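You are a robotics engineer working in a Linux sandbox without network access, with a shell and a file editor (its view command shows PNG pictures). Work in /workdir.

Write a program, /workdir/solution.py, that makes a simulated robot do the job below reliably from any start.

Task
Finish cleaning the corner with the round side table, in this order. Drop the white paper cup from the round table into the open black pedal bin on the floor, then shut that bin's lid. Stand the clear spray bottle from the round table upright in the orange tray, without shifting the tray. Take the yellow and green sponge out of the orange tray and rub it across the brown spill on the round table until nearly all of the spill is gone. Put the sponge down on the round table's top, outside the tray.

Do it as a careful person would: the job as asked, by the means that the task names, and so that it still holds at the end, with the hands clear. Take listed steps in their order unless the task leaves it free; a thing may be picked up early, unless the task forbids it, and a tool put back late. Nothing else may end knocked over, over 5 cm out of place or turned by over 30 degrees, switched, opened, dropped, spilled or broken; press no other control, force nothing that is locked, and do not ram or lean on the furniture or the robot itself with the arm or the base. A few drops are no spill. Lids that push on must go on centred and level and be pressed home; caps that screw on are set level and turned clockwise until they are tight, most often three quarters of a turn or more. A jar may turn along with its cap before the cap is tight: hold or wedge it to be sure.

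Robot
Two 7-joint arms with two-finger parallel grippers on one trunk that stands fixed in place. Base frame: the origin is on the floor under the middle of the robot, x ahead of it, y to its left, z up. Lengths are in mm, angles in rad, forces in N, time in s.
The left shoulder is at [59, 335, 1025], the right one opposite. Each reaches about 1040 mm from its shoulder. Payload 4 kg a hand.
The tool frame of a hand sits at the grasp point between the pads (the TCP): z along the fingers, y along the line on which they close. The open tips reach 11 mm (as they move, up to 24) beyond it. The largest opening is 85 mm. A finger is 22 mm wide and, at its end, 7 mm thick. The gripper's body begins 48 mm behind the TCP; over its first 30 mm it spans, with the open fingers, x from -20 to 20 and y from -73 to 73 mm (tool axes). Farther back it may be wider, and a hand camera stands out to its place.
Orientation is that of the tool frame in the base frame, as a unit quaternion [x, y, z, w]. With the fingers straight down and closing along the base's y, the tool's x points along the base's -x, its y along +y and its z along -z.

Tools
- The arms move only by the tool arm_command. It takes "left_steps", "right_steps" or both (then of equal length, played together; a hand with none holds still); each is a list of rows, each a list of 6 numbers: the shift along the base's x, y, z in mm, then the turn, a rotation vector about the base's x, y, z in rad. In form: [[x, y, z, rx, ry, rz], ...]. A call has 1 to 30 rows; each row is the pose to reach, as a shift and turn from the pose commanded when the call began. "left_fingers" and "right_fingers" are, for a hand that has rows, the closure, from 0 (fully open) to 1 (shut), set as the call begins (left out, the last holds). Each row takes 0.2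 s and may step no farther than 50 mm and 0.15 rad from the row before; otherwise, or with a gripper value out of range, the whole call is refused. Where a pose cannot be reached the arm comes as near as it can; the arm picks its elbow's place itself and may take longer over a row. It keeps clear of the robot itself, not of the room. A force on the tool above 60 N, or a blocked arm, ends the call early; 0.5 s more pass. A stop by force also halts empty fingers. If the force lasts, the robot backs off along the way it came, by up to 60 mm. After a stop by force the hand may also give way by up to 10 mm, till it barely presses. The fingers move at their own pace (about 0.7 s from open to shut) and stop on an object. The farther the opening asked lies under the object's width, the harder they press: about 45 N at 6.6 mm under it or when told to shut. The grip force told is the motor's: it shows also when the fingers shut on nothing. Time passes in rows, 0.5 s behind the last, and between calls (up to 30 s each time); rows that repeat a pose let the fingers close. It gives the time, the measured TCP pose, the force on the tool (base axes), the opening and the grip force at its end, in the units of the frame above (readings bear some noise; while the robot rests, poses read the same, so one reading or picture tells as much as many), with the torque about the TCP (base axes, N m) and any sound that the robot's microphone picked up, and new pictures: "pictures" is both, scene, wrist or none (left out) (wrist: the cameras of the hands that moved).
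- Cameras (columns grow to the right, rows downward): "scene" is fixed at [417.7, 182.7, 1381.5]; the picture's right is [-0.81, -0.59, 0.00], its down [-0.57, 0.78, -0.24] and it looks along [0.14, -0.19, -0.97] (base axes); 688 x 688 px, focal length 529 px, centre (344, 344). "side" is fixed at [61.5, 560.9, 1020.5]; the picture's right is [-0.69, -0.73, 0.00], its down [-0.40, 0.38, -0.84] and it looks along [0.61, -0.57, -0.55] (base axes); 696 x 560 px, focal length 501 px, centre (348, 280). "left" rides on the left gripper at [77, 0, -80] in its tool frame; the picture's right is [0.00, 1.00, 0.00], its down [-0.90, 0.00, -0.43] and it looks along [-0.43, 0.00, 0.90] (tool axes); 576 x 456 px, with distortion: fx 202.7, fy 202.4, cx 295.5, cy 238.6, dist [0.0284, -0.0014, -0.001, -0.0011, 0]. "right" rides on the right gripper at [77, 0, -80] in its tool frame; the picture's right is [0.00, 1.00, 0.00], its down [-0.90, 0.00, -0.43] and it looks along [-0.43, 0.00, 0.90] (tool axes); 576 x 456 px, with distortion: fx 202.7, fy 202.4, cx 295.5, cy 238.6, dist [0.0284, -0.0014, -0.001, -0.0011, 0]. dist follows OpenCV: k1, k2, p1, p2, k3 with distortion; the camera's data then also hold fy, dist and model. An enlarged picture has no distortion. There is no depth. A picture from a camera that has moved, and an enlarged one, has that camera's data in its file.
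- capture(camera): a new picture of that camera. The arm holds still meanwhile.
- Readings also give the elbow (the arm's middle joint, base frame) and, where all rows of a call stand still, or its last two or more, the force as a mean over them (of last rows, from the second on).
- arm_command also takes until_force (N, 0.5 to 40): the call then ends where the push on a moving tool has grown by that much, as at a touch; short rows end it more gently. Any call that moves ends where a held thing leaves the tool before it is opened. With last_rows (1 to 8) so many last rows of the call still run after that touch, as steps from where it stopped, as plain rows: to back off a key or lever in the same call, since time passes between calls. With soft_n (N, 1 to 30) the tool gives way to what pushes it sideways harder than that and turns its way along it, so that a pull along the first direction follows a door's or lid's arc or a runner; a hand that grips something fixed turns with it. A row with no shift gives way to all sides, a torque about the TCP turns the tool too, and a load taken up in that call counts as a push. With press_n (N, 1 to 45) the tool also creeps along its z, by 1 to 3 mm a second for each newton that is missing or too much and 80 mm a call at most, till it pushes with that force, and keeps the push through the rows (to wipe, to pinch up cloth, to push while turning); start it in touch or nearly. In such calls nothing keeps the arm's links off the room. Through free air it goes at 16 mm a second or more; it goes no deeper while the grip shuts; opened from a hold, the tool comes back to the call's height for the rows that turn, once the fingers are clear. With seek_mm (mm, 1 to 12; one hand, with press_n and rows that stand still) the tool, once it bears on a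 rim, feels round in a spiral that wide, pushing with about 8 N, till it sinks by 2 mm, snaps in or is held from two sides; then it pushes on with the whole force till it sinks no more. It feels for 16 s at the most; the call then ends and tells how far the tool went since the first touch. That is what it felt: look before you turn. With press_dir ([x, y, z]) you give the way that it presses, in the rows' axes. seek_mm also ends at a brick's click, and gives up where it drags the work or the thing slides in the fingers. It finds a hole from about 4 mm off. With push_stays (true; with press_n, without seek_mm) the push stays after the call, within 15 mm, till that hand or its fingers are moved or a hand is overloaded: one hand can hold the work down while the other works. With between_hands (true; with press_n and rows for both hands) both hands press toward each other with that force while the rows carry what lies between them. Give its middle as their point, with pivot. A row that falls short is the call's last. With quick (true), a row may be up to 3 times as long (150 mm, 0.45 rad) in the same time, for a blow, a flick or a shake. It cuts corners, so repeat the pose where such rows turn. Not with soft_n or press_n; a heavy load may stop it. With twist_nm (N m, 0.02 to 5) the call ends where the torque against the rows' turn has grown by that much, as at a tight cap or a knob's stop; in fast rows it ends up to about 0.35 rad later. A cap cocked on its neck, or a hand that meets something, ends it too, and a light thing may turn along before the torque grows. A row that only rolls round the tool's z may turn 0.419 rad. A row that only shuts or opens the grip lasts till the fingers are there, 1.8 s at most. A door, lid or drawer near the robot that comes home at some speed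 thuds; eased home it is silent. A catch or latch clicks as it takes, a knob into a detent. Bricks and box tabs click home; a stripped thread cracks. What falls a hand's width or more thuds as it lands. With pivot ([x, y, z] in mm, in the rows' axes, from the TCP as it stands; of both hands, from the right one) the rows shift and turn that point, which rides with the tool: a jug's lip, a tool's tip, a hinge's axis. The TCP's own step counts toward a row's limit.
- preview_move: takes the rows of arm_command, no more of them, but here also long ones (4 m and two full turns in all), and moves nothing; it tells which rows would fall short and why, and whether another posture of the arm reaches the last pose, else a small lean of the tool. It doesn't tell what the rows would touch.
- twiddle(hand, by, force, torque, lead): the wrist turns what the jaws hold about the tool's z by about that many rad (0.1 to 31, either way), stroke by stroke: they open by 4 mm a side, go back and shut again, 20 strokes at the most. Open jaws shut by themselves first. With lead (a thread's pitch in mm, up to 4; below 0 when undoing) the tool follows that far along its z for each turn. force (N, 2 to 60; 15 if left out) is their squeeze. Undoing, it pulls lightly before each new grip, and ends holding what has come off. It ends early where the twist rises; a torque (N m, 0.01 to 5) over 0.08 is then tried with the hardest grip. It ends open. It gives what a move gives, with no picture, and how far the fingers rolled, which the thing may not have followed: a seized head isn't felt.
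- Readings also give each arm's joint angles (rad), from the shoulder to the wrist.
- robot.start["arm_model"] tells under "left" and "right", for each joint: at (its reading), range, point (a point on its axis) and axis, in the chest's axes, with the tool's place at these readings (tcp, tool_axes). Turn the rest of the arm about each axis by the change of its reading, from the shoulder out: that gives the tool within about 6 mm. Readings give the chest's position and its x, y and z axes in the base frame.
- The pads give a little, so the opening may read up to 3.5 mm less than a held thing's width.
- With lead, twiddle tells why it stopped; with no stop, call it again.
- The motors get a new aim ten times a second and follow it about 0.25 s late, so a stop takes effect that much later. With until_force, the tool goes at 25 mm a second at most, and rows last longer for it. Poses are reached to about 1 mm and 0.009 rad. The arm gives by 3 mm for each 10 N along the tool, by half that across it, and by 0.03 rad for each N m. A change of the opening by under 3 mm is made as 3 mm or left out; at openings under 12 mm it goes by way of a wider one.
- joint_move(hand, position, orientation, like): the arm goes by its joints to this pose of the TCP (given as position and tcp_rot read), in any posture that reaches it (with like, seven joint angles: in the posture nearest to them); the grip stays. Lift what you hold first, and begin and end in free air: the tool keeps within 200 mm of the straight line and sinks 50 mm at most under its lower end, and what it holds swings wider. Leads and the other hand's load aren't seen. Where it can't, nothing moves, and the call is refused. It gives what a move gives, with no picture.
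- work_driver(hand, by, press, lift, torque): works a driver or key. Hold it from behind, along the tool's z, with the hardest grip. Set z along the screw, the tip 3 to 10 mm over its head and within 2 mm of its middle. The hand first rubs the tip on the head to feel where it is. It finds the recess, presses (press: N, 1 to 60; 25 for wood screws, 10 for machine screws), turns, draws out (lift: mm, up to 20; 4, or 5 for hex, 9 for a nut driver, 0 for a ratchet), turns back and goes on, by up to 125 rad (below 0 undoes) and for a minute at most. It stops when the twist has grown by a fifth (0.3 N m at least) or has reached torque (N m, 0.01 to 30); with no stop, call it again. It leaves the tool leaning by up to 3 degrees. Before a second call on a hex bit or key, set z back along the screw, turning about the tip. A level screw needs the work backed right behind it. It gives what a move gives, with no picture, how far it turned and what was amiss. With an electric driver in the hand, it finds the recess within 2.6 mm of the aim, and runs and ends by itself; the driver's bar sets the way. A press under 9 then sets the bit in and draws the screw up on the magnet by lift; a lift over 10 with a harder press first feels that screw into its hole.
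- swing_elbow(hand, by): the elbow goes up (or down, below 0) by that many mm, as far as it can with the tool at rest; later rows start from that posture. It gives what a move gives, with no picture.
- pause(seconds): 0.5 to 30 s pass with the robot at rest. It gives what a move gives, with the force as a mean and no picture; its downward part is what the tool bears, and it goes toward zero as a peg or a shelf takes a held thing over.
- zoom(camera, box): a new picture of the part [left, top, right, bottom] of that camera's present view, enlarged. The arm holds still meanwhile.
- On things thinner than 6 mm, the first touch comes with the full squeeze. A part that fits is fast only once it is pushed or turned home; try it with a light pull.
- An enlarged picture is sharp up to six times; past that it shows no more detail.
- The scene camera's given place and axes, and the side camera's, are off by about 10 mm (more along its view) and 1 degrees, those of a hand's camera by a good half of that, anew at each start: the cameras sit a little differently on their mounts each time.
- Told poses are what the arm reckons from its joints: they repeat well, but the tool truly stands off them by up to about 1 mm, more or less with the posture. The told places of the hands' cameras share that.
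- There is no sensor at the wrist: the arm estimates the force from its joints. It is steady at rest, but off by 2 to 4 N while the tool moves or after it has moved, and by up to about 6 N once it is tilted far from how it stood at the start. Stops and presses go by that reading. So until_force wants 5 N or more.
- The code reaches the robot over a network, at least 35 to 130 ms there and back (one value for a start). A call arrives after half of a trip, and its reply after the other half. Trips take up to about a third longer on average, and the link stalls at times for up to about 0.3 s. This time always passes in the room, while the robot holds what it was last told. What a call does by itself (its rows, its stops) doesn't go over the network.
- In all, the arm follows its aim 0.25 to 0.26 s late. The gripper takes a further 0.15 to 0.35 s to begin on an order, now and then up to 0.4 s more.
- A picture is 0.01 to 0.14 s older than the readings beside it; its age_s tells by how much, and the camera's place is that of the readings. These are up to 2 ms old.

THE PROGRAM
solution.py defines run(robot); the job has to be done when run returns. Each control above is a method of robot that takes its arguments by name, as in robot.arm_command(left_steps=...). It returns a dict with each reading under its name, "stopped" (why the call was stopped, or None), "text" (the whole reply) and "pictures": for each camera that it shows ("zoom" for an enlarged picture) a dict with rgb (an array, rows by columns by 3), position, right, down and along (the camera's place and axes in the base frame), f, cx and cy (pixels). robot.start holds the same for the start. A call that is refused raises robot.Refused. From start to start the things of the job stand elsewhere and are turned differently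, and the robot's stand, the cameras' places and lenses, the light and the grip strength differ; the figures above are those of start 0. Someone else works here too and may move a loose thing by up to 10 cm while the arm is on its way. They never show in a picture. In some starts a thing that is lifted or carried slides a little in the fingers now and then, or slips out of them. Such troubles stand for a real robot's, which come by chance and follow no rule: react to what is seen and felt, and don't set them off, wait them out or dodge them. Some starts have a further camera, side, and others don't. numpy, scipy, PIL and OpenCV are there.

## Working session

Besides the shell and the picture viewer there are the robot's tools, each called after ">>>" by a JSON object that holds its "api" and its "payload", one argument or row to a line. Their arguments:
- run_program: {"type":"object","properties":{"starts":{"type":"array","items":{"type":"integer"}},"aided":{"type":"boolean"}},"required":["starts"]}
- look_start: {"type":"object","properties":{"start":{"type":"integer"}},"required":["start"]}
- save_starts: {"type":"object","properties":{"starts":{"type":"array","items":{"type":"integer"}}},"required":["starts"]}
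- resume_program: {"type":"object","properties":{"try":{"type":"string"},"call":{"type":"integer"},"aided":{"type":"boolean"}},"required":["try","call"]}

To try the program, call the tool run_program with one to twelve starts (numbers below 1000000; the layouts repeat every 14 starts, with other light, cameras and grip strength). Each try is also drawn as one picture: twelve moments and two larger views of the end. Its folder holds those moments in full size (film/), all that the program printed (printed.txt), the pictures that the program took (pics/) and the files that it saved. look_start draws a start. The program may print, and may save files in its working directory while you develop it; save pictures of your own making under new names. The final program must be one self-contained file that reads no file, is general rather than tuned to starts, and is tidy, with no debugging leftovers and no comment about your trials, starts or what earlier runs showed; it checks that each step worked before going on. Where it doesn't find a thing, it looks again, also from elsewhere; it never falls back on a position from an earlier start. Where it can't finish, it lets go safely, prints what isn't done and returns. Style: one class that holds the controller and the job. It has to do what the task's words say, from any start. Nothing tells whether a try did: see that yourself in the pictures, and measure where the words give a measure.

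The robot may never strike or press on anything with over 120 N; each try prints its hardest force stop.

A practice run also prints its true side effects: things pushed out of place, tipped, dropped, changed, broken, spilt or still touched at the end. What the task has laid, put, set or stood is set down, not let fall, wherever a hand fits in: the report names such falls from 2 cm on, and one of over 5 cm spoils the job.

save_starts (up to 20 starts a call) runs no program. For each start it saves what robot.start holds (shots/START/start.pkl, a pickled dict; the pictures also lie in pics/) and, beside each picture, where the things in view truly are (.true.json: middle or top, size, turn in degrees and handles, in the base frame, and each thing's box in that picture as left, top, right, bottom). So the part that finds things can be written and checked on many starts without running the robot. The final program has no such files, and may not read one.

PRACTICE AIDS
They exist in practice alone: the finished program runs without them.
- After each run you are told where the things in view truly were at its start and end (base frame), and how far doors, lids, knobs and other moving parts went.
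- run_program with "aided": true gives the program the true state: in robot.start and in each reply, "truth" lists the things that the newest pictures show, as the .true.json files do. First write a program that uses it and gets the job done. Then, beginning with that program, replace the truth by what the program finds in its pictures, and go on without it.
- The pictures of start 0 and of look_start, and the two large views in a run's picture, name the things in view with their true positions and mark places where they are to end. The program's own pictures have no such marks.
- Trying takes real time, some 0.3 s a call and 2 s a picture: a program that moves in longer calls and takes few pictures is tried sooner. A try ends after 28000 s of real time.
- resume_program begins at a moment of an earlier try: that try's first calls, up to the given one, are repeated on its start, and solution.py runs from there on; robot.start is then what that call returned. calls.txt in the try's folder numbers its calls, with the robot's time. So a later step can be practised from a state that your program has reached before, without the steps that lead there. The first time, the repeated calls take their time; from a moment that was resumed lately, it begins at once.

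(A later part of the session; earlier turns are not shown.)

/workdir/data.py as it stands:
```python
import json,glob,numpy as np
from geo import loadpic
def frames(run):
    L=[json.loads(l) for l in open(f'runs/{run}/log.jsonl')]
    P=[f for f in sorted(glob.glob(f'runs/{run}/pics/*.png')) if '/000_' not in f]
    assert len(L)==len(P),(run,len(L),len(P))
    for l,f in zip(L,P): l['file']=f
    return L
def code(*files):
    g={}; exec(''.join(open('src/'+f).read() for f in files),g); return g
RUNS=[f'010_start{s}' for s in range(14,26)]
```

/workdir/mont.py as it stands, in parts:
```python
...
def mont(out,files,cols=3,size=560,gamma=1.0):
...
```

```bash
cd /workdir && cat mont.py && ls runs/034_start171/pics | grep png | tail -14 && cat an.py | tail -30
```

```text
import sys
from PIL import Image, ImageDraw
def mont(out,files,cols=3,size=560,gamma=1.0):
    ims=[Image.open(f).convert('RGB') for f in files]
    for i,im in enumerate(ims):
        s=size/im.width; ims[i]=im.resize((size,int(im.height*s)),Image.LANCZOS)
        if gamma!=1: ims[i]=ims[i].point(lambda x:int(255*(x/255)**gamma))
    h=max(i.height for i in ims); rows=(len(ims)+cols-1)//cols
    W=Image.new('RGB',(size*min(cols,len(ims)),h*rows))
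    for i,im in enumerate(ims):
        ImageDraw.Draw(im).text((3,3),'/'.join(files[i].split('/')[-3:])[-40:],fill=(255,255,0))
        W.paste(im,(size*(i%cols),h*(i//cols)))
    W.save(out)
if __name__=='__main__':
    mont(sys.argv[1],sys.argv[5:],int(sys.argv[2]),int(sys.argv[3]),float(sys.argv[4]))
106_zoom.png
109_left.png
112_left.png
114_left.png
116_left.png
128_left.png
134_right.png
136_right.png
138_right.png
140_right.png
166_right.png
173_right.png
176_zoom.png
177_zoom.png
from geo import loadpic
import tdet
ims=[]
for d in sorted(glob.glob(f'runs/{sys.argv[1]}_start*')):
    run=d.split('/')[1]; out=[]; last={}
    for l in open(d+'/dev.txt'):
        w=l.split()
        if l.startswith('STEP') and 'True' not in l: out.append('FAIL:'+w[1])
        elif l.startswith('TRAVEL') and 'held thing' not in l: out.append('travel:'+w[2]+(' force' if 'force' in l else ''))
        elif l.startswith('   '):
            if w[2]!='True': out.append('miss:'+w[0]+'/'+w[1])
            elif w[0]=='find_spill': out.append('spill'+''.join(w[3:]))
            elif w[0] in('find_cup','find_bottle','find_sponge','find_tray','find_bin'):
                p=np.array([float(x) for x in re.findall(r'-?\d+\.\d',l)[:2]])
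                if w[0] in last and np.linalg.norm(p-last[w[0]])>12: out.append(f'MOVED:{w[0][5:]} {np.linalg.norm(p-last[w[0]]):.0f}')
                last[w[0]]=p
        elif l[0] in 'lr':
            if 'grip/let_go' in l: last={k:v for k,v in last.items() if k in('find_tray','find_bin')}
            if 'held thing left' in l: out.append(f'slip@{w[1]}(w{re.search(r" w ([0-9.]+ [0-9.]+)",l).group(1)})')
            elif 'stopped' in l and not w[3].startswith('lower'): out.append(f'stop@{w[1]}:{w[3]}')
            if 'heard' in l and 'let_go/bin_the_cup' not in l and 'ease_lid' not in l: out.append(f'heard@{w[1]}:{w[3]}')
            if re.search('fall short|fell short|could not',l): out.append(f'short@{w[1]}:{w[3]}')
            F=np.array(eval(re.search(r' F (\[.*?\])',l).group(1)))
            if np.linalg.norm(F)>14: out.append(f'F{np.linalg.norm(F):.0f}@{w[1]}:{w[3].split("/")[0]}')
    print(run[4:],'; '.join(out))
    try:
        F=frames(run); L=[l for l in F if l['who'][0]=='find_spill']
        for l in (L[0],L[-1],F[-1]): ims.append(loadpic(l['file'])['rgb'][:456 if l['cam']!='scene' else None])
    except Exception as e: print('  no sheet',e)
tdet.sheet(ims,9 if len(ims)>12 else 6,210 if len(ims)>12 else 310)
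```

```bash
cd /workdir && cat > fin.sh <<'EOF'
#!/bin/bash
# sheet of last-but-one right picture (after wiping) and last zoom for each try of a run
cd /workdir; files=""
for d in runs/$1_start*; do
  files="$files $(ls $d/pics/*_right.png | tail -2 | head -1) $(ls $d/pics/*_zoom.png | tail -1)"
done
python3 mont.py v/fin_$1.png 6 320 0.75 $files
EOF
chmod +x fin.sh && ./fin.sh 034
```

```text
(no output)
```

View /workdir/v/fin_034.png

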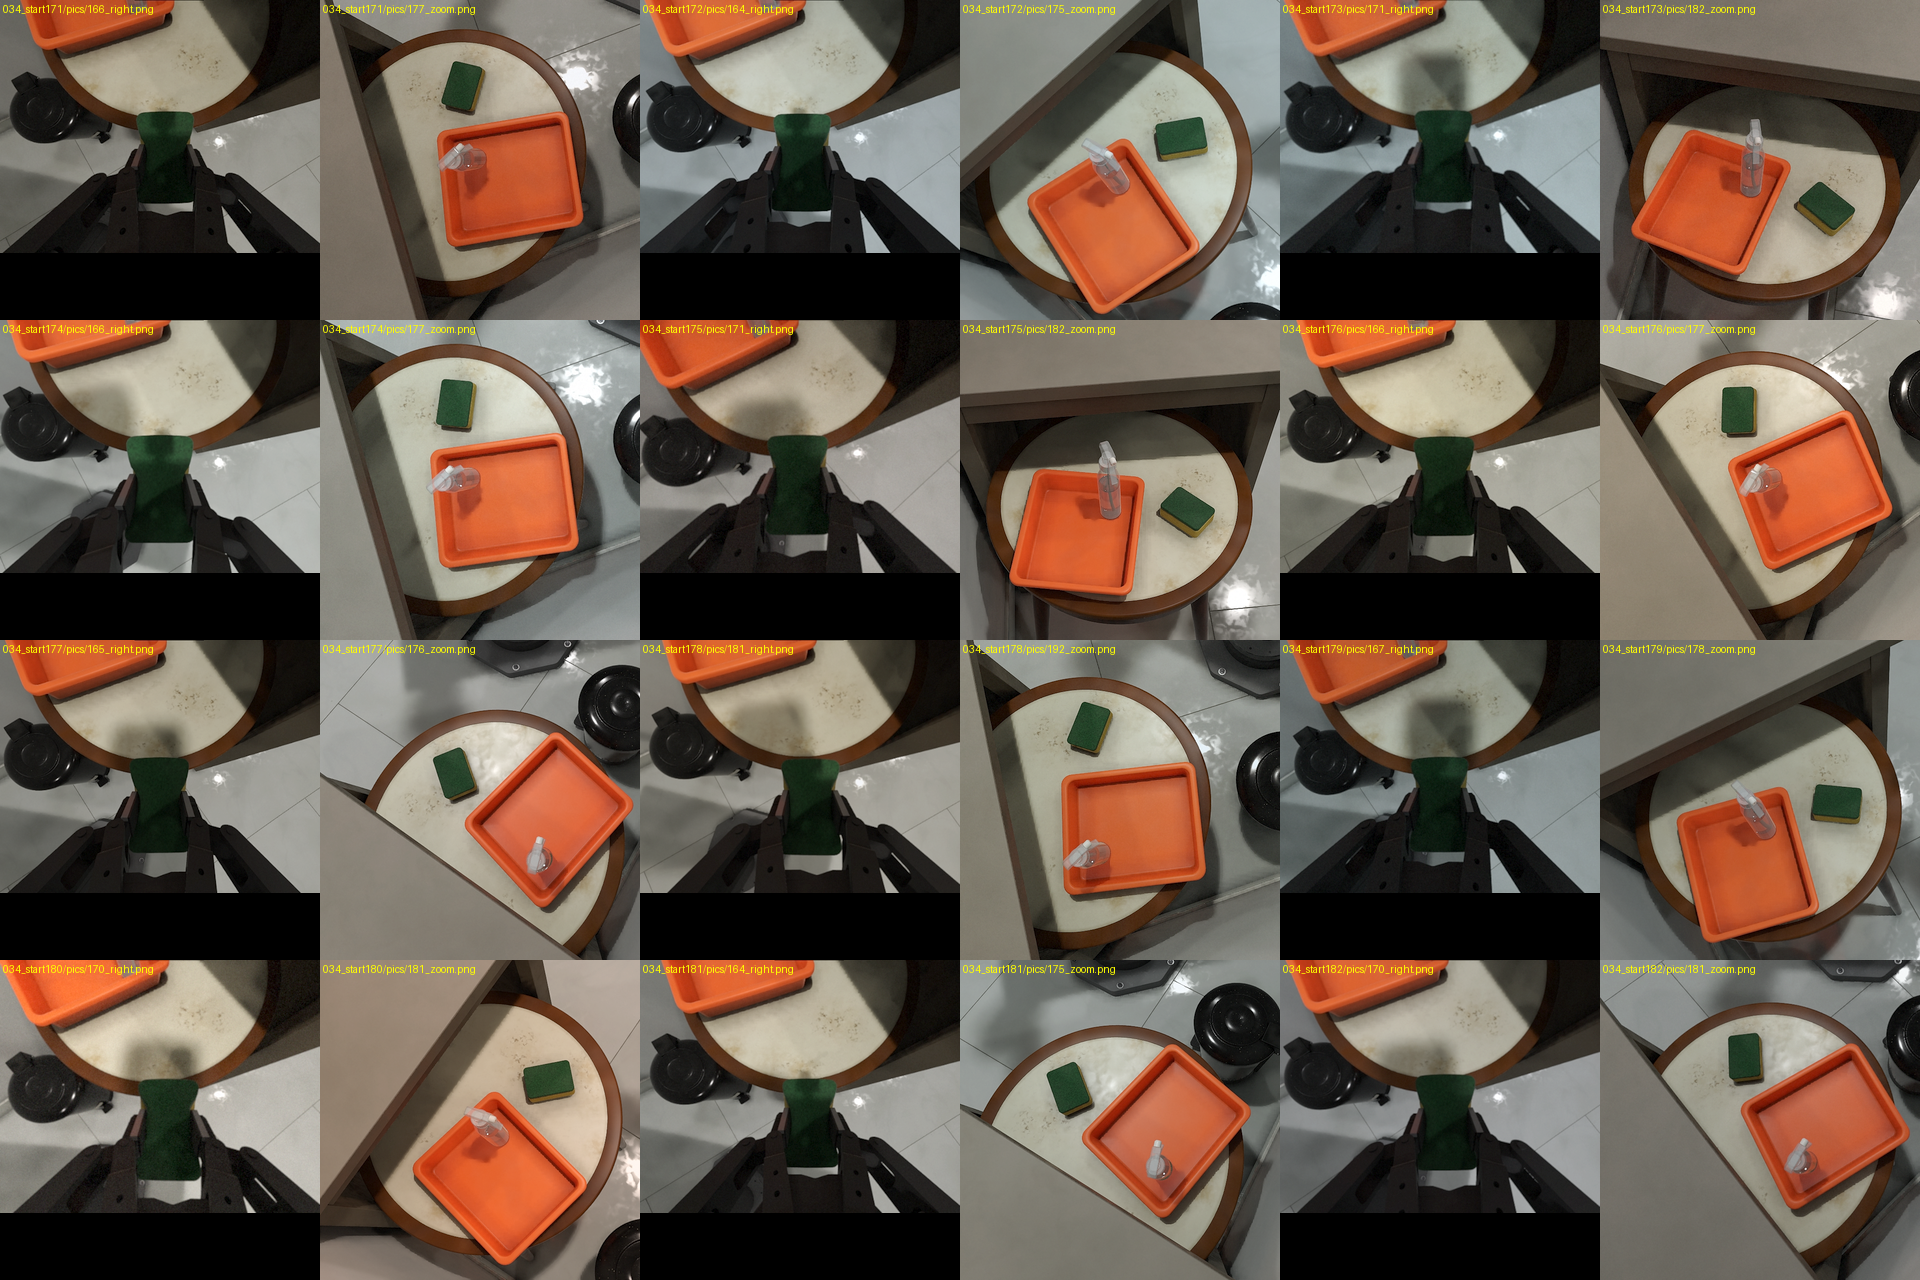

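```bash
cd /workdir && head -c 1500 runs/034_start178/calls.txt; echo; for d in runs/034_start*; do echo $d $(grep -ci "left the\|held thing\|slip" $d/calls.txt) $(wc -l < $d/calls.txt); done; ls runs/034_start178
```

```text
1 2.3 s arm_command
2 10.8 s joint_move
3 13.2 s arm_command
4 21.7 s joint_move
5 21.8 s capture
6 22.0 s zoom
7 22.1 s preview_move
8 24.9 s arm_command
9 24.9 s capture
10 25.1 s preview_move
11 27.5 s arm_command
12 27.6 s capture
13 27.8 s preview_move
14 31.4 s arm_command
15 33.8 s joint_move
16 33.9 s preview_move
17 36.0 s arm_command
18 36.1 s capture
19 36.2 s preview_move
20 39.5 s arm_command
21 39.5 s capture
22 39.7 s preview_move
23 43.0 s arm_command
24 47.7 s joint_move
25 47.7 s capture
26 49.4 s zoom
27 51.5 s arm_command
28 51.7 s preview_move
29 54.0 s arm_command
30 54.1 s capture
31 57.2 s arm_command
32 57.3 s capture
33 59.5 s arm_command
34 59.6 s capture
35 60.8 s arm_command
36 60.9 s preview_move
37 62.1 s arm_command
38 62.1 s capture
39 65.3 s arm_command
40 65.3 s capture
41 67.6 s arm_command
42 67.6 s capture
43 69.8 s arm_command
44 69.8 s capture
45 72.0 s arm_command
46 72.9 s arm_command
47 73.1 s preview_move
48 79.7 s arm_command
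49 80.6 s arm_command
50 80.7 s capture
51 82.6 s arm_command
52 84.1 s arm_command
53 84.3 s preview_move
54 89.2 s arm_command
55 89.2 s zoom
56 89.5 s zoom
57 89.7 s capture
58 91.0 s arm_command
59 91.2 s preview_move
60 93.7 s arm_command
61 93.7 s capture
62 97.6 s arm_command
63 105.5 s arm_command
64 108.1 s arm_command
65 109.6 s arm_command
66 109.7 s preview_move
67 112.5 s arm_command
68 114.9 s arm_command
69 116.0 s arm_command
70 116.2 s preview_move
71 120.3 s arm_command
72 123.3 s joint_move

runs/034_start171 0 148
runs/034_start172 0 148
runs/034_start173 0 154
runs/034_start174 0 150
runs/034_start175 0 154
runs/034_start176 0 149
runs/034_start177 0 150
runs/034_start178 0 164
runs/034_start179 0 150
runs/034_start180 0 154
runs/034_start181 0 148
runs/034_start182 0 154
calls.txt
film
film.png
pics
printed.txt
solution.py
```

>>> {"api": "run_program", "payload": {
  "starts": [183,240,185,186,187,188,189,190,191,192,197,254]
}}

```text
start 183: the program ran to its end; ended at 248 s after 149 calls; force stops 0; side effects: none; picture: runs/035_start183/film.png
truly, at the start (base frame, mm): used paper cup middle [586.0, -142.0, 556.0], turned -16.0 degrees; inner pail middle [536.0, 225.0, 173.0], turned -42.0 degrees; floor bin lid middle [653.0, 355.0, 427.0], turned to 98.0 degrees (shut 0.0, open 98.0); spray bottle middle [672.0, -332.0, 593.0], turned -45.0 degrees; orange tray top [800.0, -36.0, 524.0], turned -57.0 degrees; sponge middle [767.0, 14.0, 540.0]; round side table top [675.0, -220.0, 521.0], turned -45.0 degrees; clear spray bottle trigger middle [653.0, -313.0, 672.0], turned to -0.0 degrees (shut 0.0, open 20.0); spray head middle [666.0, -326.0, 618.0], turned -45.0 degrees; plastic tray middle [800.0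, -36.0, 543.0], turned -57.0 degrees; round side table middle [813.0, -167.0, 261.0], turned -45.0 degrees
truly, at the end (base frame, mm): used paper cup middle [580.0, 219.0, 88.0], turned 17.0 degrees; inner pail middle [536.0, 225.0, 173.0], turned -42.0 degrees; floor bin lid middle [549.0, 240.0, 331.0], turned to -0.0 degrees (shut 0.0, open 98.0); spray bottle middle [878.0, -70.0, 596.0], turned -28.0 degrees; orange tray top [800.0, -36.0, 524.0], turned -57.0 degrees; sponge middle [668.0, -218.0, 537.0]; round side table top [675.0, -220.0, 521.0], turned -45.0 degrees
truly, parts that move: floor bin lid turns from 0 (shut) to 98 (open) degrees: 98 at the start, -0 to 98 on the way, -0 at the end; clear spray bottle trigger turns from 0 (shut) to 20 (open) degrees: -0 at the start, -0 to -0 on the way, -0 at the end; floor bin pail handle turns from 0 (shut) to 180 (open) degrees: -0 at the start, -0 to -0 on the way, -0 at the end; floor bin pedal turns from 0 (shut) to 10 (open) degrees: -0 at the start, -0 to -0 on the way, -0 at the end
The corner is clean.

start 240: the program ran to its end; ended at 243 s after 151 calls; force stops 0; side effects: none; picture: runs/035_start240/film.png
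truly, at the start (base frame, mm): used paper cup middle [772.0, -243.0, 556.0], turned -127.0 degrees; inner pail middle [571.0, 260.0, 173.0], turned -42.0 degrees; floor bin lid middle [688.0, 390.0, 427.0], turned to 98.0 degrees (shut 0.0, open 98.0); spray bottle middle [707.0, -297.0, 593.0], turned -45.0 degrees; orange tray top [835.0, 0.0, 524.0], turned -57.0 degrees; sponge middle [802.0, 50.0, 540.0]; round side table top [710.0, -185.0, 521.0], turned -45.0 degrees; clear spray bottle trigger middle [689.0, -278.0, 672.0], turned to -0.0 degrees (shut 0.0, open 20.0); spray head middle [701.0, -291.0, 618.0], turned -45.0 degrees; plastic tray middle [835.0, 0.0, 543.0], turned -57.0 degrees
truly, at the end (base frame, mm): used paper cup middle [571.0, 246.0, 79.0], turned 16.0 degrees; inner pail middle [571.0, 260.0, 173.0], turned -42.0 degrees; floor bin lid middle [584.0, 275.0, 331.0], turned to -0.0 degrees (shut 0.0, open 98.0); spray bottle middle [914.0, -32.0, 596.0], turned -19.0 degrees; orange tray top [835.0, 0.0, 524.0], turned -57.0 degrees; sponge middle [707.0, -176.0, 537.0]; round side table top [710.0, -185.0, 521.0], turned -45.0 degrees
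truly, parts that move: floor bin lid turns from 0 (shut) to 98 (open) degrees: 98 at the start, -0 to 98 on the way, -0 at the end; clear spray bottle trigger turns from 0 (shut) to 20 (open) degrees: -0 at the start, -0 to -0 on the way, -0 at the end; floor bin pail handle turns from 0 (shut) to 180 (open) degrees: -0 at the start, -0 to -0 on the way, -0 at the end; floor bin pedal turns from 0 (shut) to 10 (open) degrees: -0 at the start, -0 to -0 on the way, -0 at the end
The corner is clean.

start 185: the program ran to its end; ended at 251 s after 149 calls; force stops 0; side effects: none; picture: runs/035_start185/film.png
truly, at the start (base frame, mm): used paper cup middle [625.0, -78.0, 556.0], turned -8.0 degrees; inner pail middle [571.0, 260.0, 173.0], turned -42.0 degrees; floor bin lid middle [688.0, 390.0, 427.0], turned to 98.0 degrees (shut 0.0, open 98.0); spray bottle middle [707.0, -297.0, 593.0], turned -45.0 degrees; orange tray top [835.0, -1.0, 524.0], turned -57.0 degrees; sponge middle [802.0, 50.0, 540.0]; round side table top [710.0, -185.0, 521.0], turned -45.0 degrees; clear spray bottle trigger middle [688.0, -278.0, 672.0], turned to -0.0 degrees (shut 0.0, open 20.0); spray head middle [701.0, -291.0, 618.0], turned -45.0 degrees; plastic tray middle [835.0, -1.0, 543.0], turned -57.0 degrees
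truly, at the end (base frame, mm): used paper cup middle [596.0, 251.0, 88.0], turned 22.0 degrees; inner pail middle [571.0, 260.0, 173.0], turned -42.0 degrees; floor bin lid middle [585.0, 275.0, 331.0], turned to -0.0 degrees (shut 0.0, open 98.0); spray bottle middle [915.0, -32.0, 596.0], turned -29.0 degrees; orange tray top [835.0, -1.0, 524.0], turned -57.0 degrees; sponge middle [707.0, -178.0, 537.0]; round side table top [710.0, -185.0, 521.0], turned -45.0 degrees
truly, parts that move: floor bin lid turns from 0 (shut) to 98 (open) degrees: 98 at the start, -0 to 98 on the way, -0 at the end; clear spray bottle trigger turns from 0 (shut) to 20 (open) degrees: -0 at the start, -0 to -0 on the way, -0 at the end; floor bin pail handle turns from 0 (shut) to 180 (open) degrees: -0 at the start, -0 to -0 on the way, -0 at the end; floor bin pedal turns from 0 (shut) to 10 (open) degrees: -0 at the start, -0 to -0 on the way, -0 at the end
The corner is clean.

start 186: the program ran to its end; ended at 239 s after 148 calls; force stops 0; side effects: none; picture: runs/035_start186/film.png
truly, at the start (base frame, mm): used paper cup middle [653.0, -96.0, 556.0], turned -41.0 degrees; inner pail middle [607.0, 225.0, 173.0], turned -42.0 degrees; floor bin lid middle [723.0, 355.0, 427.0], turned to 98.0 degrees (shut 0.0, open 98.0); spray bottle middle [743.0, -332.0, 593.0], turned -45.0 degrees; orange tray top [870.0, -36.0, 524.0], turned -57.0 degrees; sponge middle [838.0, 15.0, 540.0]; round side table top [745.0, -220.0, 521.0], turned -45.0 degrees; clear spray bottle trigger middle [724.0, -313.0, 672.0], turned to -0.0 degrees (shut 0.0, open 20.0); spray head middle [737.0, -326.0, 618.0], turned -45.0 degrees
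truly, at the end (base frame, mm): used paper cup middle [617.0, 214.0, 88.0], turned -7.0 degrees; inner pail middle [607.0, 225.0, 173.0], turned -42.0 degrees; floor bin lid middle [620.0, 240.0, 331.0], turned to -0.0 degrees (shut 0.0, open 98.0); spray bottle middle [948.0, -69.0, 596.0], turned -29.0 degrees; orange tray top [871.0, -36.0, 524.0], turned -57.0 degrees; sponge middle [743.0, -215.0, 537.0]; round side table top [745.0, -220.0, 521.0], turned -45.0 degrees
truly, parts that move: floor bin lid turns from 0 (shut) to 98 (open) degrees: 98 at the start, -0 to 98 on the way, -0 at the end; clear spray bottle trigger turns from 0 (shut) to 20 (open) degrees: -0 at the start, -0 to -0 on the way, -0 at the end; floor bin pail handle turns from 0 (shut) to 180 (open) degrees: -0 at the start, -0 to -0 on the way, -0 at the end; floor bin pedal turns from 0 (shut) to 10 (open) degrees: -0 at the start, -0 to -0 on the way, -0 at the end
The corner is clean.

start 187: the program ran to its end; ended at 268 s after 154 calls; force stops 0; side effects: none; picture: runs/035_start187/film.png
truly, at the start (base frame, mm): used paper cup middle [547.0, -155.0, 556.0], turned -146.0 degrees; inner pail middle [501.0, 190.0, 173.0], turned -42.0 degrees; floor bin lid middle [617.0, 320.0, 427.0], turned to 98.0 degrees (shut 0.0, open 98.0); spray bottle middle [637.0, -367.0, 593.0], turned -45.0 degrees; orange tray top [764.0, -71.0, 524.0], turned -57.0 degrees; sponge middle [732.0, -21.0, 540.0]; round side table top [639.0, -256.0, 521.0], turned -45.0 degrees; clear spray bottle trigger middle [618.0, -349.0, 672.0], turned to -0.0 degrees (shut 0.0, open 20.0); spray head middle [631.0, -361.0, 618.0], turned -45.0 degrees; plastic tray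 middle [764.0, -71.0, 543.0], turned -57.0 degrees; round side table middle [777.0, -203.0, 261.0], turned -45.0 degrees
truly, at the end (base frame, mm): used paper cup middle [533.0, 179.0, 88.0], turned -102.0 degrees; inner pail middle [501.0, 190.0, 173.0], turned -42.0 degrees; floor bin lid middle [514.0, 204.0, 331.0], turned to -0.0 degrees (shut 0.0, open 98.0); spray bottle middle [843.0, -103.0, 596.0], turned -26.0 degrees; orange tray top [764.0, -71.0, 524.0], turned -57.0 degrees; sponge middle [637.0, -248.0, 537.0]; round side table top [639.0, -256.0, 521.0], turned -45.0 degrees
truly, parts that move: floor bin lid turns from 0 (shut) to 98 (open) degrees: 98 at the start, -0 to 98 on the way, -0 at the end; clear spray bottle trigger turns from 0 (shut) to 20 (open) degrees: -0 at the start, -0 to -0 on the way, -0 at the end; floor bin pail handle turns from 0 (shut) to 180 (open) degrees: -0 at the start, -0 to -0 on the way, -0 at the end; floor bin pedal turns from 0 (shut) to 10 (open) degrees: -0 at the start, -0 to -0 on the way, -0 at the end
The corner is clean.

start 188: the program ran to its end; ended at 246 s after 149 calls; force stops 0; side effects: none; picture: runs/035_start188/film.png
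truly, at the start (base frame, mm): used paper cup middle [559.0, -95.0, 556.0], turned 17.0 degrees; inner pail middle [501.0, 260.0, 173.0], turned -42.0 degrees; floor bin lid middle [617.0, 390.0, 427.0], turned to 98.0 degrees (shut 0.0, open 98.0); spray bottle middle [636.0, -297.0, 593.0], turned -45.0 degrees; orange tray top [764.0, -1.0, 524.0], turned -57.0 degrees; sponge middle [732.0, 50.0, 540.0]; round side table top [639.0, -185.0, 521.0], turned -45.0 degrees; clear spray bottle trigger middle [618.0, -278.0, 672.0], turned to -0.0 degrees (shut 0.0, open 20.0); spray head middle [630.0, -291.0, 618.0], turned -45.0 degrees; plastic tray middle [764.0, -1.0, 543.0], turned -57.0 degrees; round side table middle [777.0, -132.0, 261.0], turned -45.0 degrees
truly, at the end (base frame, mm): used paper cup middle [525.0, 251.0, 88.0], turned 43.0 degrees; inner pail middle [501.0, 260.0, 173.0], turned -42.0 degrees; floor bin lid middle [514.0, 275.0, 331.0], turned to -0.0 degrees (shut 0.0, open 98.0); spray bottle middle [843.0, -33.0, 596.0], turned -18.0 degrees; orange tray top [764.0, -1.0, 524.0], turned -57.0 degrees; sponge middle [635.0, -177.0, 537.0]; round side table top [639.0, -185.0, 521.0], turned -45.0 degrees
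truly, parts that move: floor bin lid turns from 0 (shut) to 98 (open) degrees: 98 at the start, -0 to 98 on the way, -0 at the end; clear spray bottle trigger turns from 0 (shut) to 20 (open) degrees: -0 at the start, -0 to -0 on the way, -0 at the end; floor bin pail handle turns from 0 (shut) to 180 (open) degrees: -0 at the start, -0 to -0 on the way, -0 at the end; floor bin pedal turns from 0 (shut) to 10 (open) degrees: -0 at the start, -0 to -0 on the way, -0 at the end
The corner is clean.

start 189: the program ran to its end; ended at 257 s after 155 calls; force stops 0; side effects: none; picture: runs/035_start189/film.png
truly, at the start (base frame, mm): used paper cup middle [589.0, -193.0, 556.0], turned 142.0 degrees; inner pail middle [536.0, 154.0, 173.0], turned -42.0 degrees; floor bin lid middle [653.0, 284.0, 427.0], turned to 98.0 degrees (shut 0.0, open 98.0); spray bottle middle [672.0, -403.0, 593.0], turned -45.0 degrees; orange tray top [800.0, -107.0, 524.0], turned -57.0 degrees; sponge middle [767.0, -57.0, 540.0]; round side table top [675.0, -291.0, 521.0], turned -45.0 degrees; clear spray bottle trigger middle [653.0, -384.0, 672.0], turned to -0.0 degrees (shut 0.0, open 20.0); spray head middle [666.0, -397.0, 618.0], turned -45.0 degrees; plastic tray middle [800.0, -107.0, 543.0], turned -57.0 degrees
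truly, at the end (base frame, mm): used paper cup middle [561.0, 137.0, 88.0], turned 176.0 degrees; inner pail middle [536.0, 154.0, 173.0], turned -42.0 degrees; floor bin lid middle [549.0, 169.0, 331.0], turned to -0.0 degrees (shut 0.0, open 98.0); spray bottle middle [879.0, -139.0, 596.0], turned -26.0 degrees; orange tray top [800.0, -107.0, 524.0], turned -57.0 degrees; sponge middle [673.0, -283.0, 537.0]; round side table top [675.0, -291.0, 521.0], turned -45.0 degrees
truly, parts that move: floor bin lid turns from 0 (shut) to 98 (open) degrees: 98 at the start, -0 to 98 on the way, -0 at the end; clear spray bottle trigger turns from 0 (shut) to 20 (open) degrees: -0 at the start, -0 to -0 on the way, -0 at the end; floor bin pail handle turns from 0 (shut) to 180 (open) degrees: -0 at the start, -0 to -0 on the way, -0 at the end; floor bin pedal turns from 0 (shut) to 10 (open) degrees: -0 at the start, -0 to -0 on the way, -0 at the end
The corner is clean.

start 190: the program ran to its end; ended at 254 s after 149 calls; force stops 0; side effects: none; picture: runs/035_start190/film.png
truly, at the start (base frame, mm): used paper cup middle [619.0, -91.0, 556.0], turned -32.0 degrees; inner pail middle [571.0, 260.0, 173.0], turned -42.0 degrees; floor bin lid middle [688.0, 390.0, 427.0], turned to 98.0 degrees (shut 0.0, open 98.0); spray bottle middle [707.0, -297.0, 593.0], turned -45.0 degrees; orange tray top [835.0, -1.0, 524.0], turned -57.0 degrees; sponge middle [802.0, 50.0, 540.0]; round side table top [710.0, -185.0, 521.0], turned -45.0 degrees; clear spray bottle trigger middle [688.0, -278.0, 672.0], turned to -0.0 degrees (shut 0.0, open 20.0); spray head middle [701.0, -291.0, 618.0], turned -45.0 degrees; plastic tray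 middle [835.0, -1.0, 543.0], turned -57.0 degrees
truly, at the end (base frame, mm): used paper cup middle [600.0, 244.0, 88.0], turned 10.0 degrees; inner pail middle [571.0, 260.0, 173.0], turned -42.0 degrees; floor bin lid middle [585.0, 275.0, 331.0], turned to -0.0 degrees (shut 0.0, open 98.0); spray bottle middle [833.0, -89.0, 596.0], turned -24.0 degrees; orange tray top [835.0, -1.0, 524.0], turned -57.0 degrees; sponge middle [706.0, -178.0, 537.0]; round side table top [710.0, -185.0, 521.0], turned -45.0 degrees
truly, parts that move: floor bin lid turns from 0 (shut) to 98 (open) degrees: 98 at the start, -0 to 98 on the way, -0 at the end; clear spray bottle trigger turns from 0 (shut) to 20 (open) degrees: -0 at the start, -0 to -0 on the way, -0 at the end; floor bin pail handle turns from 0 (shut) to 180 (open) degrees: -0 at the start, -0 to -0 on the way, -0 at the end; floor bin pedal turns from 0 (shut) to 10 (open) degrees: -0 at the start, -0 to -0 on the way, -0 at the end
The corner is clean.

start 191: the program ran to its end; ended at 265 s after 155 calls; force stops 0; side effects: none; picture: runs/035_start191/film.png
truly, at the start (base frame, mm): used paper cup middle [571.0, -165.0, 556.0], turned 141.0 degrees; inner pail middle [536.0, 225.0, 173.0], turned -42.0 degrees; floor bin lid middle [653.0, 355.0, 427.0], turned to 98.0 degrees (shut 0.0, open 98.0); spray bottle middle [672.0, -332.0, 593.0], turned -45.0 degrees; orange tray top [800.0, -36.0, 524.0], turned -57.0 degrees; sponge middle [767.0, 14.0, 540.0]; round side table top [675.0, -220.0, 521.0], turned -45.0 degrees; clear spray bottle trigger middle [653.0, -313.0, 672.0], turned to -0.0 degrees (shut 0.0, open 20.0); spray head middle [666.0, -326.0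, 618.0], turned -45.0 degrees; plastic tray middle [800.0, -36.0, 543.0], turned -57.0 degrees; round side table middle [813.0, -167.0, 261.0], turned -45.0 degrees
truly, at the end (base frame, mm): used paper cup middle [574.0, 223.0, 88.0], turned -175.0 degrees; inner pail middle [536.0, 225.0, 173.0], turned -42.0 degrees; floor bin lid middle [549.0, 240.0, 331.0], turned to -0.0 degrees (shut 0.0, open 98.0); spray bottle middle [799.0, -121.0, 596.0], turned -29.0 degrees; orange tray top [800.0, -36.0, 524.0], turned -57.0 degrees; sponge middle [674.0, -213.0, 537.0]; round side table top [675.0, -220.0, 521.0], turned -45.0 degrees
truly, parts that move: floor bin lid turns from 0 (shut) to 98 (open) degrees: 98 at the start, -0 to 98 on the way, -0 at the end; clear spray bottle trigger turns from 0 (shut) to 20 (open) degrees: -0 at the start, -0 to -0 on the way, -0 at the end; floor bin pail handle turns from 0 (shut) to 180 (open) degrees: -0 at the start, -0 to -0 on the way, -0 at the end; floor bin pedal turns from 0 (shut) to 10 (open) degrees: -0 at the start, -0 to -0 on the way, -0 at the end
The corner is clean.

start 192: the program ran to its end; ended at 244 s after 150 calls; force stops 0; side effects: none; picture: runs/035_start192/film.png
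truly, at the start (base frame, mm): used paper cup middle [550.0, -114.0, 556.0], turned -143.0 degrees; inner pail middle [501.0, 260.0, 173.0], turned -42.0 degrees; floor bin lid middle [617.0, 390.0, 427.0], turned to 98.0 degrees (shut 0.0, open 98.0); spray bottle middle [637.0, -297.0, 593.0], turned -45.0 degrees; orange tray top [764.0, 0.0, 524.0], turned -57.0 degrees; sponge middle [732.0, 50.0, 540.0]; round side table top [639.0, -185.0, 521.0], turned -45.0 degrees; clear spray bottle trigger middle [618.0, -278.0, 672.0], turned to -0.0 degrees (shut 0.0, open 20.0); spray head middle [630.0, -291.0, 618.0], turned -45.0 degrees; plastic tray middle [764.0, 0.0, 543.0], turned -57.0 degrees; round side table middle [777.0, -132.0, 261.0], turned -45.0 degrees
truly, at the end (base frame, mm): used paper cup middle [508.0, 256.0, 88.0], turned -113.0 degrees; inner pail middle [500.0, 260.0, 173.0], turned -42.0 degrees; floor bin lid middle [514.0, 275.0, 331.0], turned to -0.0 degrees (shut 0.0, open 98.0); spray bottle middle [763.0, -85.0, 596.0], turned -19.0 degrees; orange tray top [764.0, 0.0, 524.0], turned -57.0 degrees; sponge middle [637.0, -174.0, 537.0]; round side table top [639.0, -185.0, 521.0], turned -45.0 degrees
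truly, parts that move: floor bin lid turns from 0 (shut) to 98 (open) degrees: 98 at the start, -0 to 98 on the way, -0 at the end; clear spray bottle trigger turns from 0 (shut) to 20 (open) degrees: -0 at the start, -0 to -0 on the way, -0 at the end; floor bin pail handle turns from 0 (shut) to 180 (open) degrees: -0 at the start, -0 to -0 on the way, -0 at the end; floor bin pedal turns from 0 (shut) to 10 (open) degrees: -0 at the start, -0 to -0 on the way, -0 at the end
The corner is clean.

start 197: the program ran to its end; ended at 248 s after 154 calls; force stops 0; side effects: none; picture: runs/035_start197/film.png
truly, at the start (base frame, mm): used paper cup middle [586.0, -142.0, 556.0], turned -16.0 degrees; inner pail middle [536.0, 225.0, 173.0], turned -42.0 degrees; floor bin lid middle [653.0, 355.0, 427.0], turned to 98.0 degrees (shut 0.0, open 98.0); spray bottle middle [672.0, -332.0, 593.0], turned -45.0 degrees; orange tray top [800.0, -36.0, 524.0], turned -57.0 degrees; sponge middle [767.0, 14.0, 540.0]; round side table top [675.0, -220.0, 521.0], turned -45.0 degrees; clear spray bottle trigger middle [653.0, -313.0, 672.0], turned to -0.0 degrees (shut 0.0, open 20.0); spray head middle [666.0, -326.0, 618.0], turned -45.0 degrees; plastic tray middle [800.0, -36.0, 543.0], turned -57.0 degrees
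truly, at the end (base frame, mm): used paper cup middle [579.0, 219.0, 88.0], turned 14.0 degrees; inner pail middle [536.0, 225.0, 173.0], turned -42.0 degrees; floor bin lid middle [549.0, 240.0, 331.0], turned to -0.0 degrees (shut 0.0, open 98.0); spray bottle middle [879.0, -70.0, 596.0], turned -28.0 degrees; orange tray top [800.0, -36.0, 524.0], turned -57.0 degrees; sponge middle [667.0, -213.0, 537.0]; round side table top [675.0, -220.0, 521.0], turned -45.0 degrees
truly, parts that move: floor bin lid turns from 0 (shut) to 98 (open) degrees: 98 at the start, -0 to 98 on the way, -0 at the end; clear spray bottle trigger turns from 0 (shut) to 20 (open) degrees: -0 at the start, -0 to -0 on the way, -0 at the end; floor bin pail handle turns from 0 (shut) to 180 (open) degrees: -0 at the start, -0 to -0 on the way, -0 at the end; floor bin pedal turns from 0 (shut) to 10 (open) degrees: -0 at the start, -0 to -0 on the way, -0 at the end
The corner is clean.

start 254: the program ran to its end; ended at 250 s after 185 calls; force stops 0; side effects: none; picture: runs/035_start254/film.png
truly, at the start (base frame, mm): used paper cup middle [772.0, -243.0, 556.0], turned -127.0 degrees; inner pail middle [571.0, 260.0, 173.0], turned -42.0 degrees; floor bin lid middle [688.0, 390.0, 427.0], turned to 98.0 degrees (shut 0.0, open 98.0); spray bottle middle [707.0, -297.0, 593.0], turned -45.0 degrees; orange tray top [835.0, 0.0, 524.0], turned -57.0 degrees; sponge middle [802.0, 50.0, 540.0]; round side table top [710.0, -185.0, 521.0], turned -45.0 degrees; clear spray bottle trigger middle [689.0, -278.0, 672.0], turned to -0.0 degrees (shut 0.0, open 20.0); spray head middle [701.0, -291.0, 618.0], turned -45.0 degrees
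truly, at the end (base frame, mm): used paper cup middle [546.0, 305.0, 88.0], turned -41.0 degrees; inner pail middle [571.0, 260.0, 173.0], turned -42.0 degrees; floor bin lid middle [584.0, 275.0, 331.0], turned to -0.0 degrees (shut 0.0, open 98.0); spray bottle middle [837.0, -89.0, 596.0], turned -27.0 degrees; orange tray top [831.0, -6.0, 524.0], turned -59.0 degrees; sponge middle [707.0, -176.0, 537.0]; round side table top [710.0, -185.0, 521.0], turned -45.0 degrees
truly, parts that move: floor bin lid turns from 0 (shut) to 98 (open) degrees: 98 at the start, -0 to 98 on the way, -0 at the end; clear spray bottle trigger turns from 0 (shut) to 20 (open) degrees: -0 at the start, -0 to -0 on the way, -0 at the end; floor bin pail handle turns from 0 (shut) to 180 (open) degrees: -0 at the start, -0 to -0 on the way, -0 at the end; floor bin pedal turns from 0 (shut) to 10 (open) degrees: -0 at the start, -0 to -0 on the way, -0 at the end
The corner is clean.
```

View /workdir/runs/035_start254/film.png

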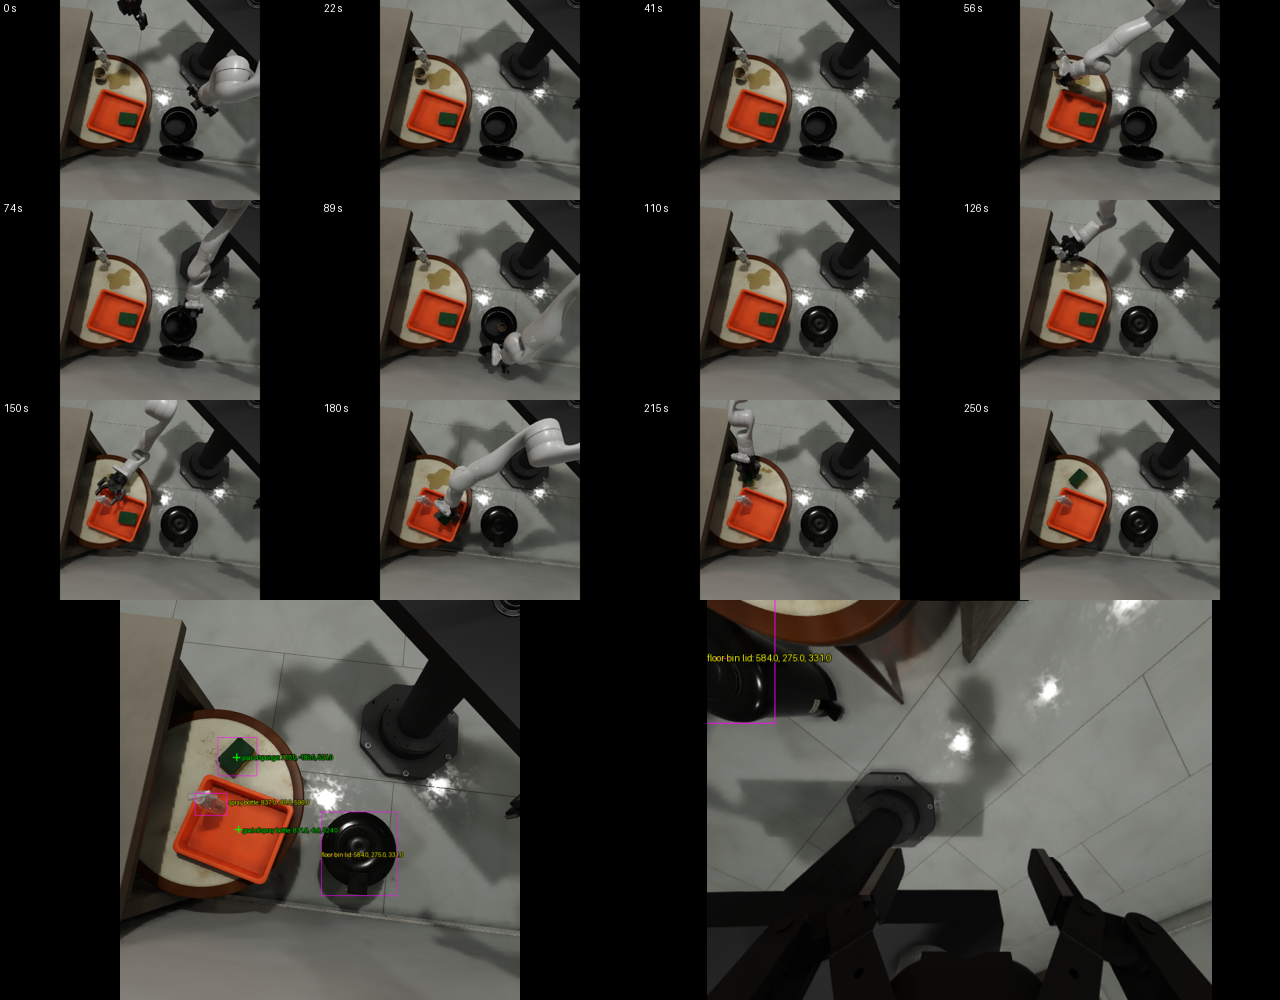

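```bash
cd /workdir && awk '{printf "%s:%s:%s ", $1,$2,substr($4,1,4)}' runs/035_start254/calls.txt; echo; ls runs/035_start254/pics | grep png | tr '\n' ' '; echo; ./fin.sh 035
```

```text
1:2.6:arm_ 2:11.2:join 3:13.3:arm_ 4:21.9:join 5:21.9:capt 6:22.1:zoom 7:22.3:prev 8:25.6:arm_ 9:25.6:capt 10:25.8:prev 11:28.1:arm_ 12:28.2:capt 13:28.3:prev 14:32.6:arm_ 15:32.8:prev 16:35.1:arm_ 17:35.2:capt 18:35.3:prev 19:37.8:arm_ 20:37.9:capt 21:38.0:prev 22:40.8:arm_ 23:43.6:join 24:43.7:capt 25:45.1:zoom 26:46.9:arm_ 27:47.1:prev 28:50.3:arm_ 29:50.4:capt 30:53.6:arm_ 31:53.6:capt 32:55.9:arm_ 33:55.9:capt 34:58.1:arm_ 35:58.1:capt 36:60.2:arm_ 37:61.1:arm_ 38:61.4:prev 39:68.0:arm_ 40:70.9:arm_ 41:71.0:capt 42:72.8:arm_ 43:74.5:arm_ 44:74.6:prev 45:79.6:arm_ 46:79.6:zoom 47:79.9:zoom 48:80.0:capt 49:81.5:arm_ 50:81.6:prev 51:84.5:arm_ 52:84.6:capt 53:88.5:arm_ 54:95.6:arm_ 55:98.2:arm_ 56:99.5:arm_ 57:99.7:prev 58:102.5:arm_ 59:104.8:arm_ 60:105.9:arm_ 61:106.1:prev 62:110.1:arm_ 63:111.9:arm_ 64:112.0:capt 65:112.2:zoom 66:112.5:prev 67:115.1:arm_ 68:115.2:capt 69:118.5:arm_ 70:118.6:capt 71:120.9:arm_ 72:121.0:capt 73:123.2:arm_ 74:123.2:capt 75:124.7:arm_ 76:125.7:arm_ 77:126.0:prev 78:130.5:arm_ 79:130.6:capt 80:132.1:arm_ 81:133.2:arm_ 82:133.3:capt 83:133.4:zoom 84:133.5:prev 85:136.5:arm_ 86:136.6:capt 87:136.7:prev 88:136.8:prev 89:136.8:prev 90:136.9:prev 91:137.0:prev 92:137.0:prev 93:137.1:prev 94:137.1:prev 95:137.2:prev 96:137.3:prev 97:137.3:prev 98:137.4:prev 99:137.4:prev 100:137.5:prev 101:137.6:prev 102:137.6:prev 103:137.7:prev 104:137.8:prev 105:137.8:prev 106:137.9:prev 107:137.9:prev 108:138.0:prev 109:138.1:prev 110:138.1:prev 111:138.3:prev 112:141.3:arm_ 113:143.8:prev 114:145.5:arm_ 115:145.6:capt 116:148.1:arm_ 117:149.6:arm_ 118:151.2:arm_ 119:151.2:capt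 120:151.5:prev 121:156.1:arm_ 122:156.2:zoom 123:156.3:zoom 124:156.7:prev 125:161.2:arm_ 126:161.2:capt 127:164.4:arm_ 128:164.5:capt 129:166.6:arm_ 130:166.7:capt 131:168.8:arm_ 132:168.9:capt 133:170.4:arm_ 134:171.9:arm_ 135:173.5:arm_ 136:174.2:arm_ 137:174.8:prev 138:177.2:arm_ 139:178.6:arm_ 140:180.0:arm_ 141:181.5:arm_ 142:181.6:capt 143:181.9:prev 144:186.0:arm_ 145:186.2:prev 146:190.7:arm_ 147:190.8:capt 148:193.9:arm_ 149:194.0:capt 150:196.3:arm_ 151:196.4:capt 152:198.6:arm_ 153:198.6:capt 154:200.1:arm_ 155:200.9:arm_ 156:202.1:arm_ 157:202.8:arm_ 158:203.6:prev 159:208.2:arm_ 160:209.6:arm_ 161:214.8:arm_ 162:215.7:arm_ 163:215.9:prev 164:218.2:arm_ 165:219.5:arm_ 166:223.6:arm_ 167:224.6:arm_ 168:224.8:prev 169:227.2:arm_ 170:228.7:arm_ 171:232.0:arm_ 172:233.0:arm_ 173:233.2:prev 174:236.5:arm_ 175:236.6:capt 176:239.3:prev 177:241.9:arm_ 178:243.3:arm_ 179:244.7:arm_ 180:246.4:arm_ 181:246.5:capt 182:246.8:prev 183:250.1:arm_ 184:250.2:zoom 185:250.4:zoom 
000_left.png 000_right.png 000_scene.png 000_side.png 007_scene.png 008_zoom.png 011_left.png 015_left.png 021_right.png 024_right.png 029_scene.png 030_zoom.png 035_right.png 037_right.png 040_right.png 042_right.png 050_right.png 057_zoom.png 058_zoom.png 059_scene.png 063_left.png 079_scene.png 080_zoom.png 083_right.png 086_right.png 088_right.png 090_right.png 096_right.png 100_right.png 101_zoom.png 104_left.png 134_right.png 139_right.png 142_zoom.png 143_zoom.png 147_left.png 149_left.png 151_left.png 153_left.png 165_left.png 171_right.png 173_right.png 175_right.png 177_right.png 202_right.png 209_right.png 212_zoom.png 213_zoom.png 
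```

```bash
cd /workdir && d=runs/035_start254/pics && python3 mont.py v/b.png 3 620 0.75 $d/080_zoom.png $d/090_right.png $d/096_right.png $d/100_right.png $d/101_zoom.png $d/104_left.png $d/134_right.png $d/139_right.png $d/142_zoom.png; ls runs/035_start254/film; cat $d/096_right.json; cat $d/100_right.json; cat $d/090_right.json
```

```text
00_0s.png
01_22s.png
02_41s.png
03_56s.png
04_74s.png
05_89s.png
06_110s.png
07_126s.png
08_150s.png
09_180s.png
10_215s.png
11_250s.png
{"position": [785.1, -100.5, 746.7], "right": [0.3056, -0.9521, -0.0077], "down": [-0.708, -0.2219, -0.6705], "along": [0.6367, 0.2103, -0.7419], "f": 202.7, "cx": 295.5, "cy": 238.6, "fy": 202.4, "dist": [0.0284, -0.0014, -0.001, -0.0011, 0], "model": "radial", "age_s": 0.031}{"position": [784.8, -100.0, 762.5], "right": [0.3055, -0.9522, -0.0073], "down": [-0.7083, -0.2221, -0.6701], "along": [0.6364, 0.2099, -0.7423], "f": 202.7, "cx": 295.5, "cy": 238.6, "fy": 202.4, "dist": [0.0284, -0.0014, -0.001, -0.0011, 0], "model": "radial", "age_s": 0.039}{"position": [657.7, -290.2, 705.5], "right": [-0.112, -0.9937, -0.0029], "down": [-0.7351, 0.0848, -0.6725], "along": [0.6686, -0.0731, -0.7401], "f": 202.7, "cx": 295.5, "cy": 238.6, "fy": 202.4, "dist": [0.0284, -0.0014, -0.001, -0.0011, 0], "model": "radial", "age_s": 0.035}
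```

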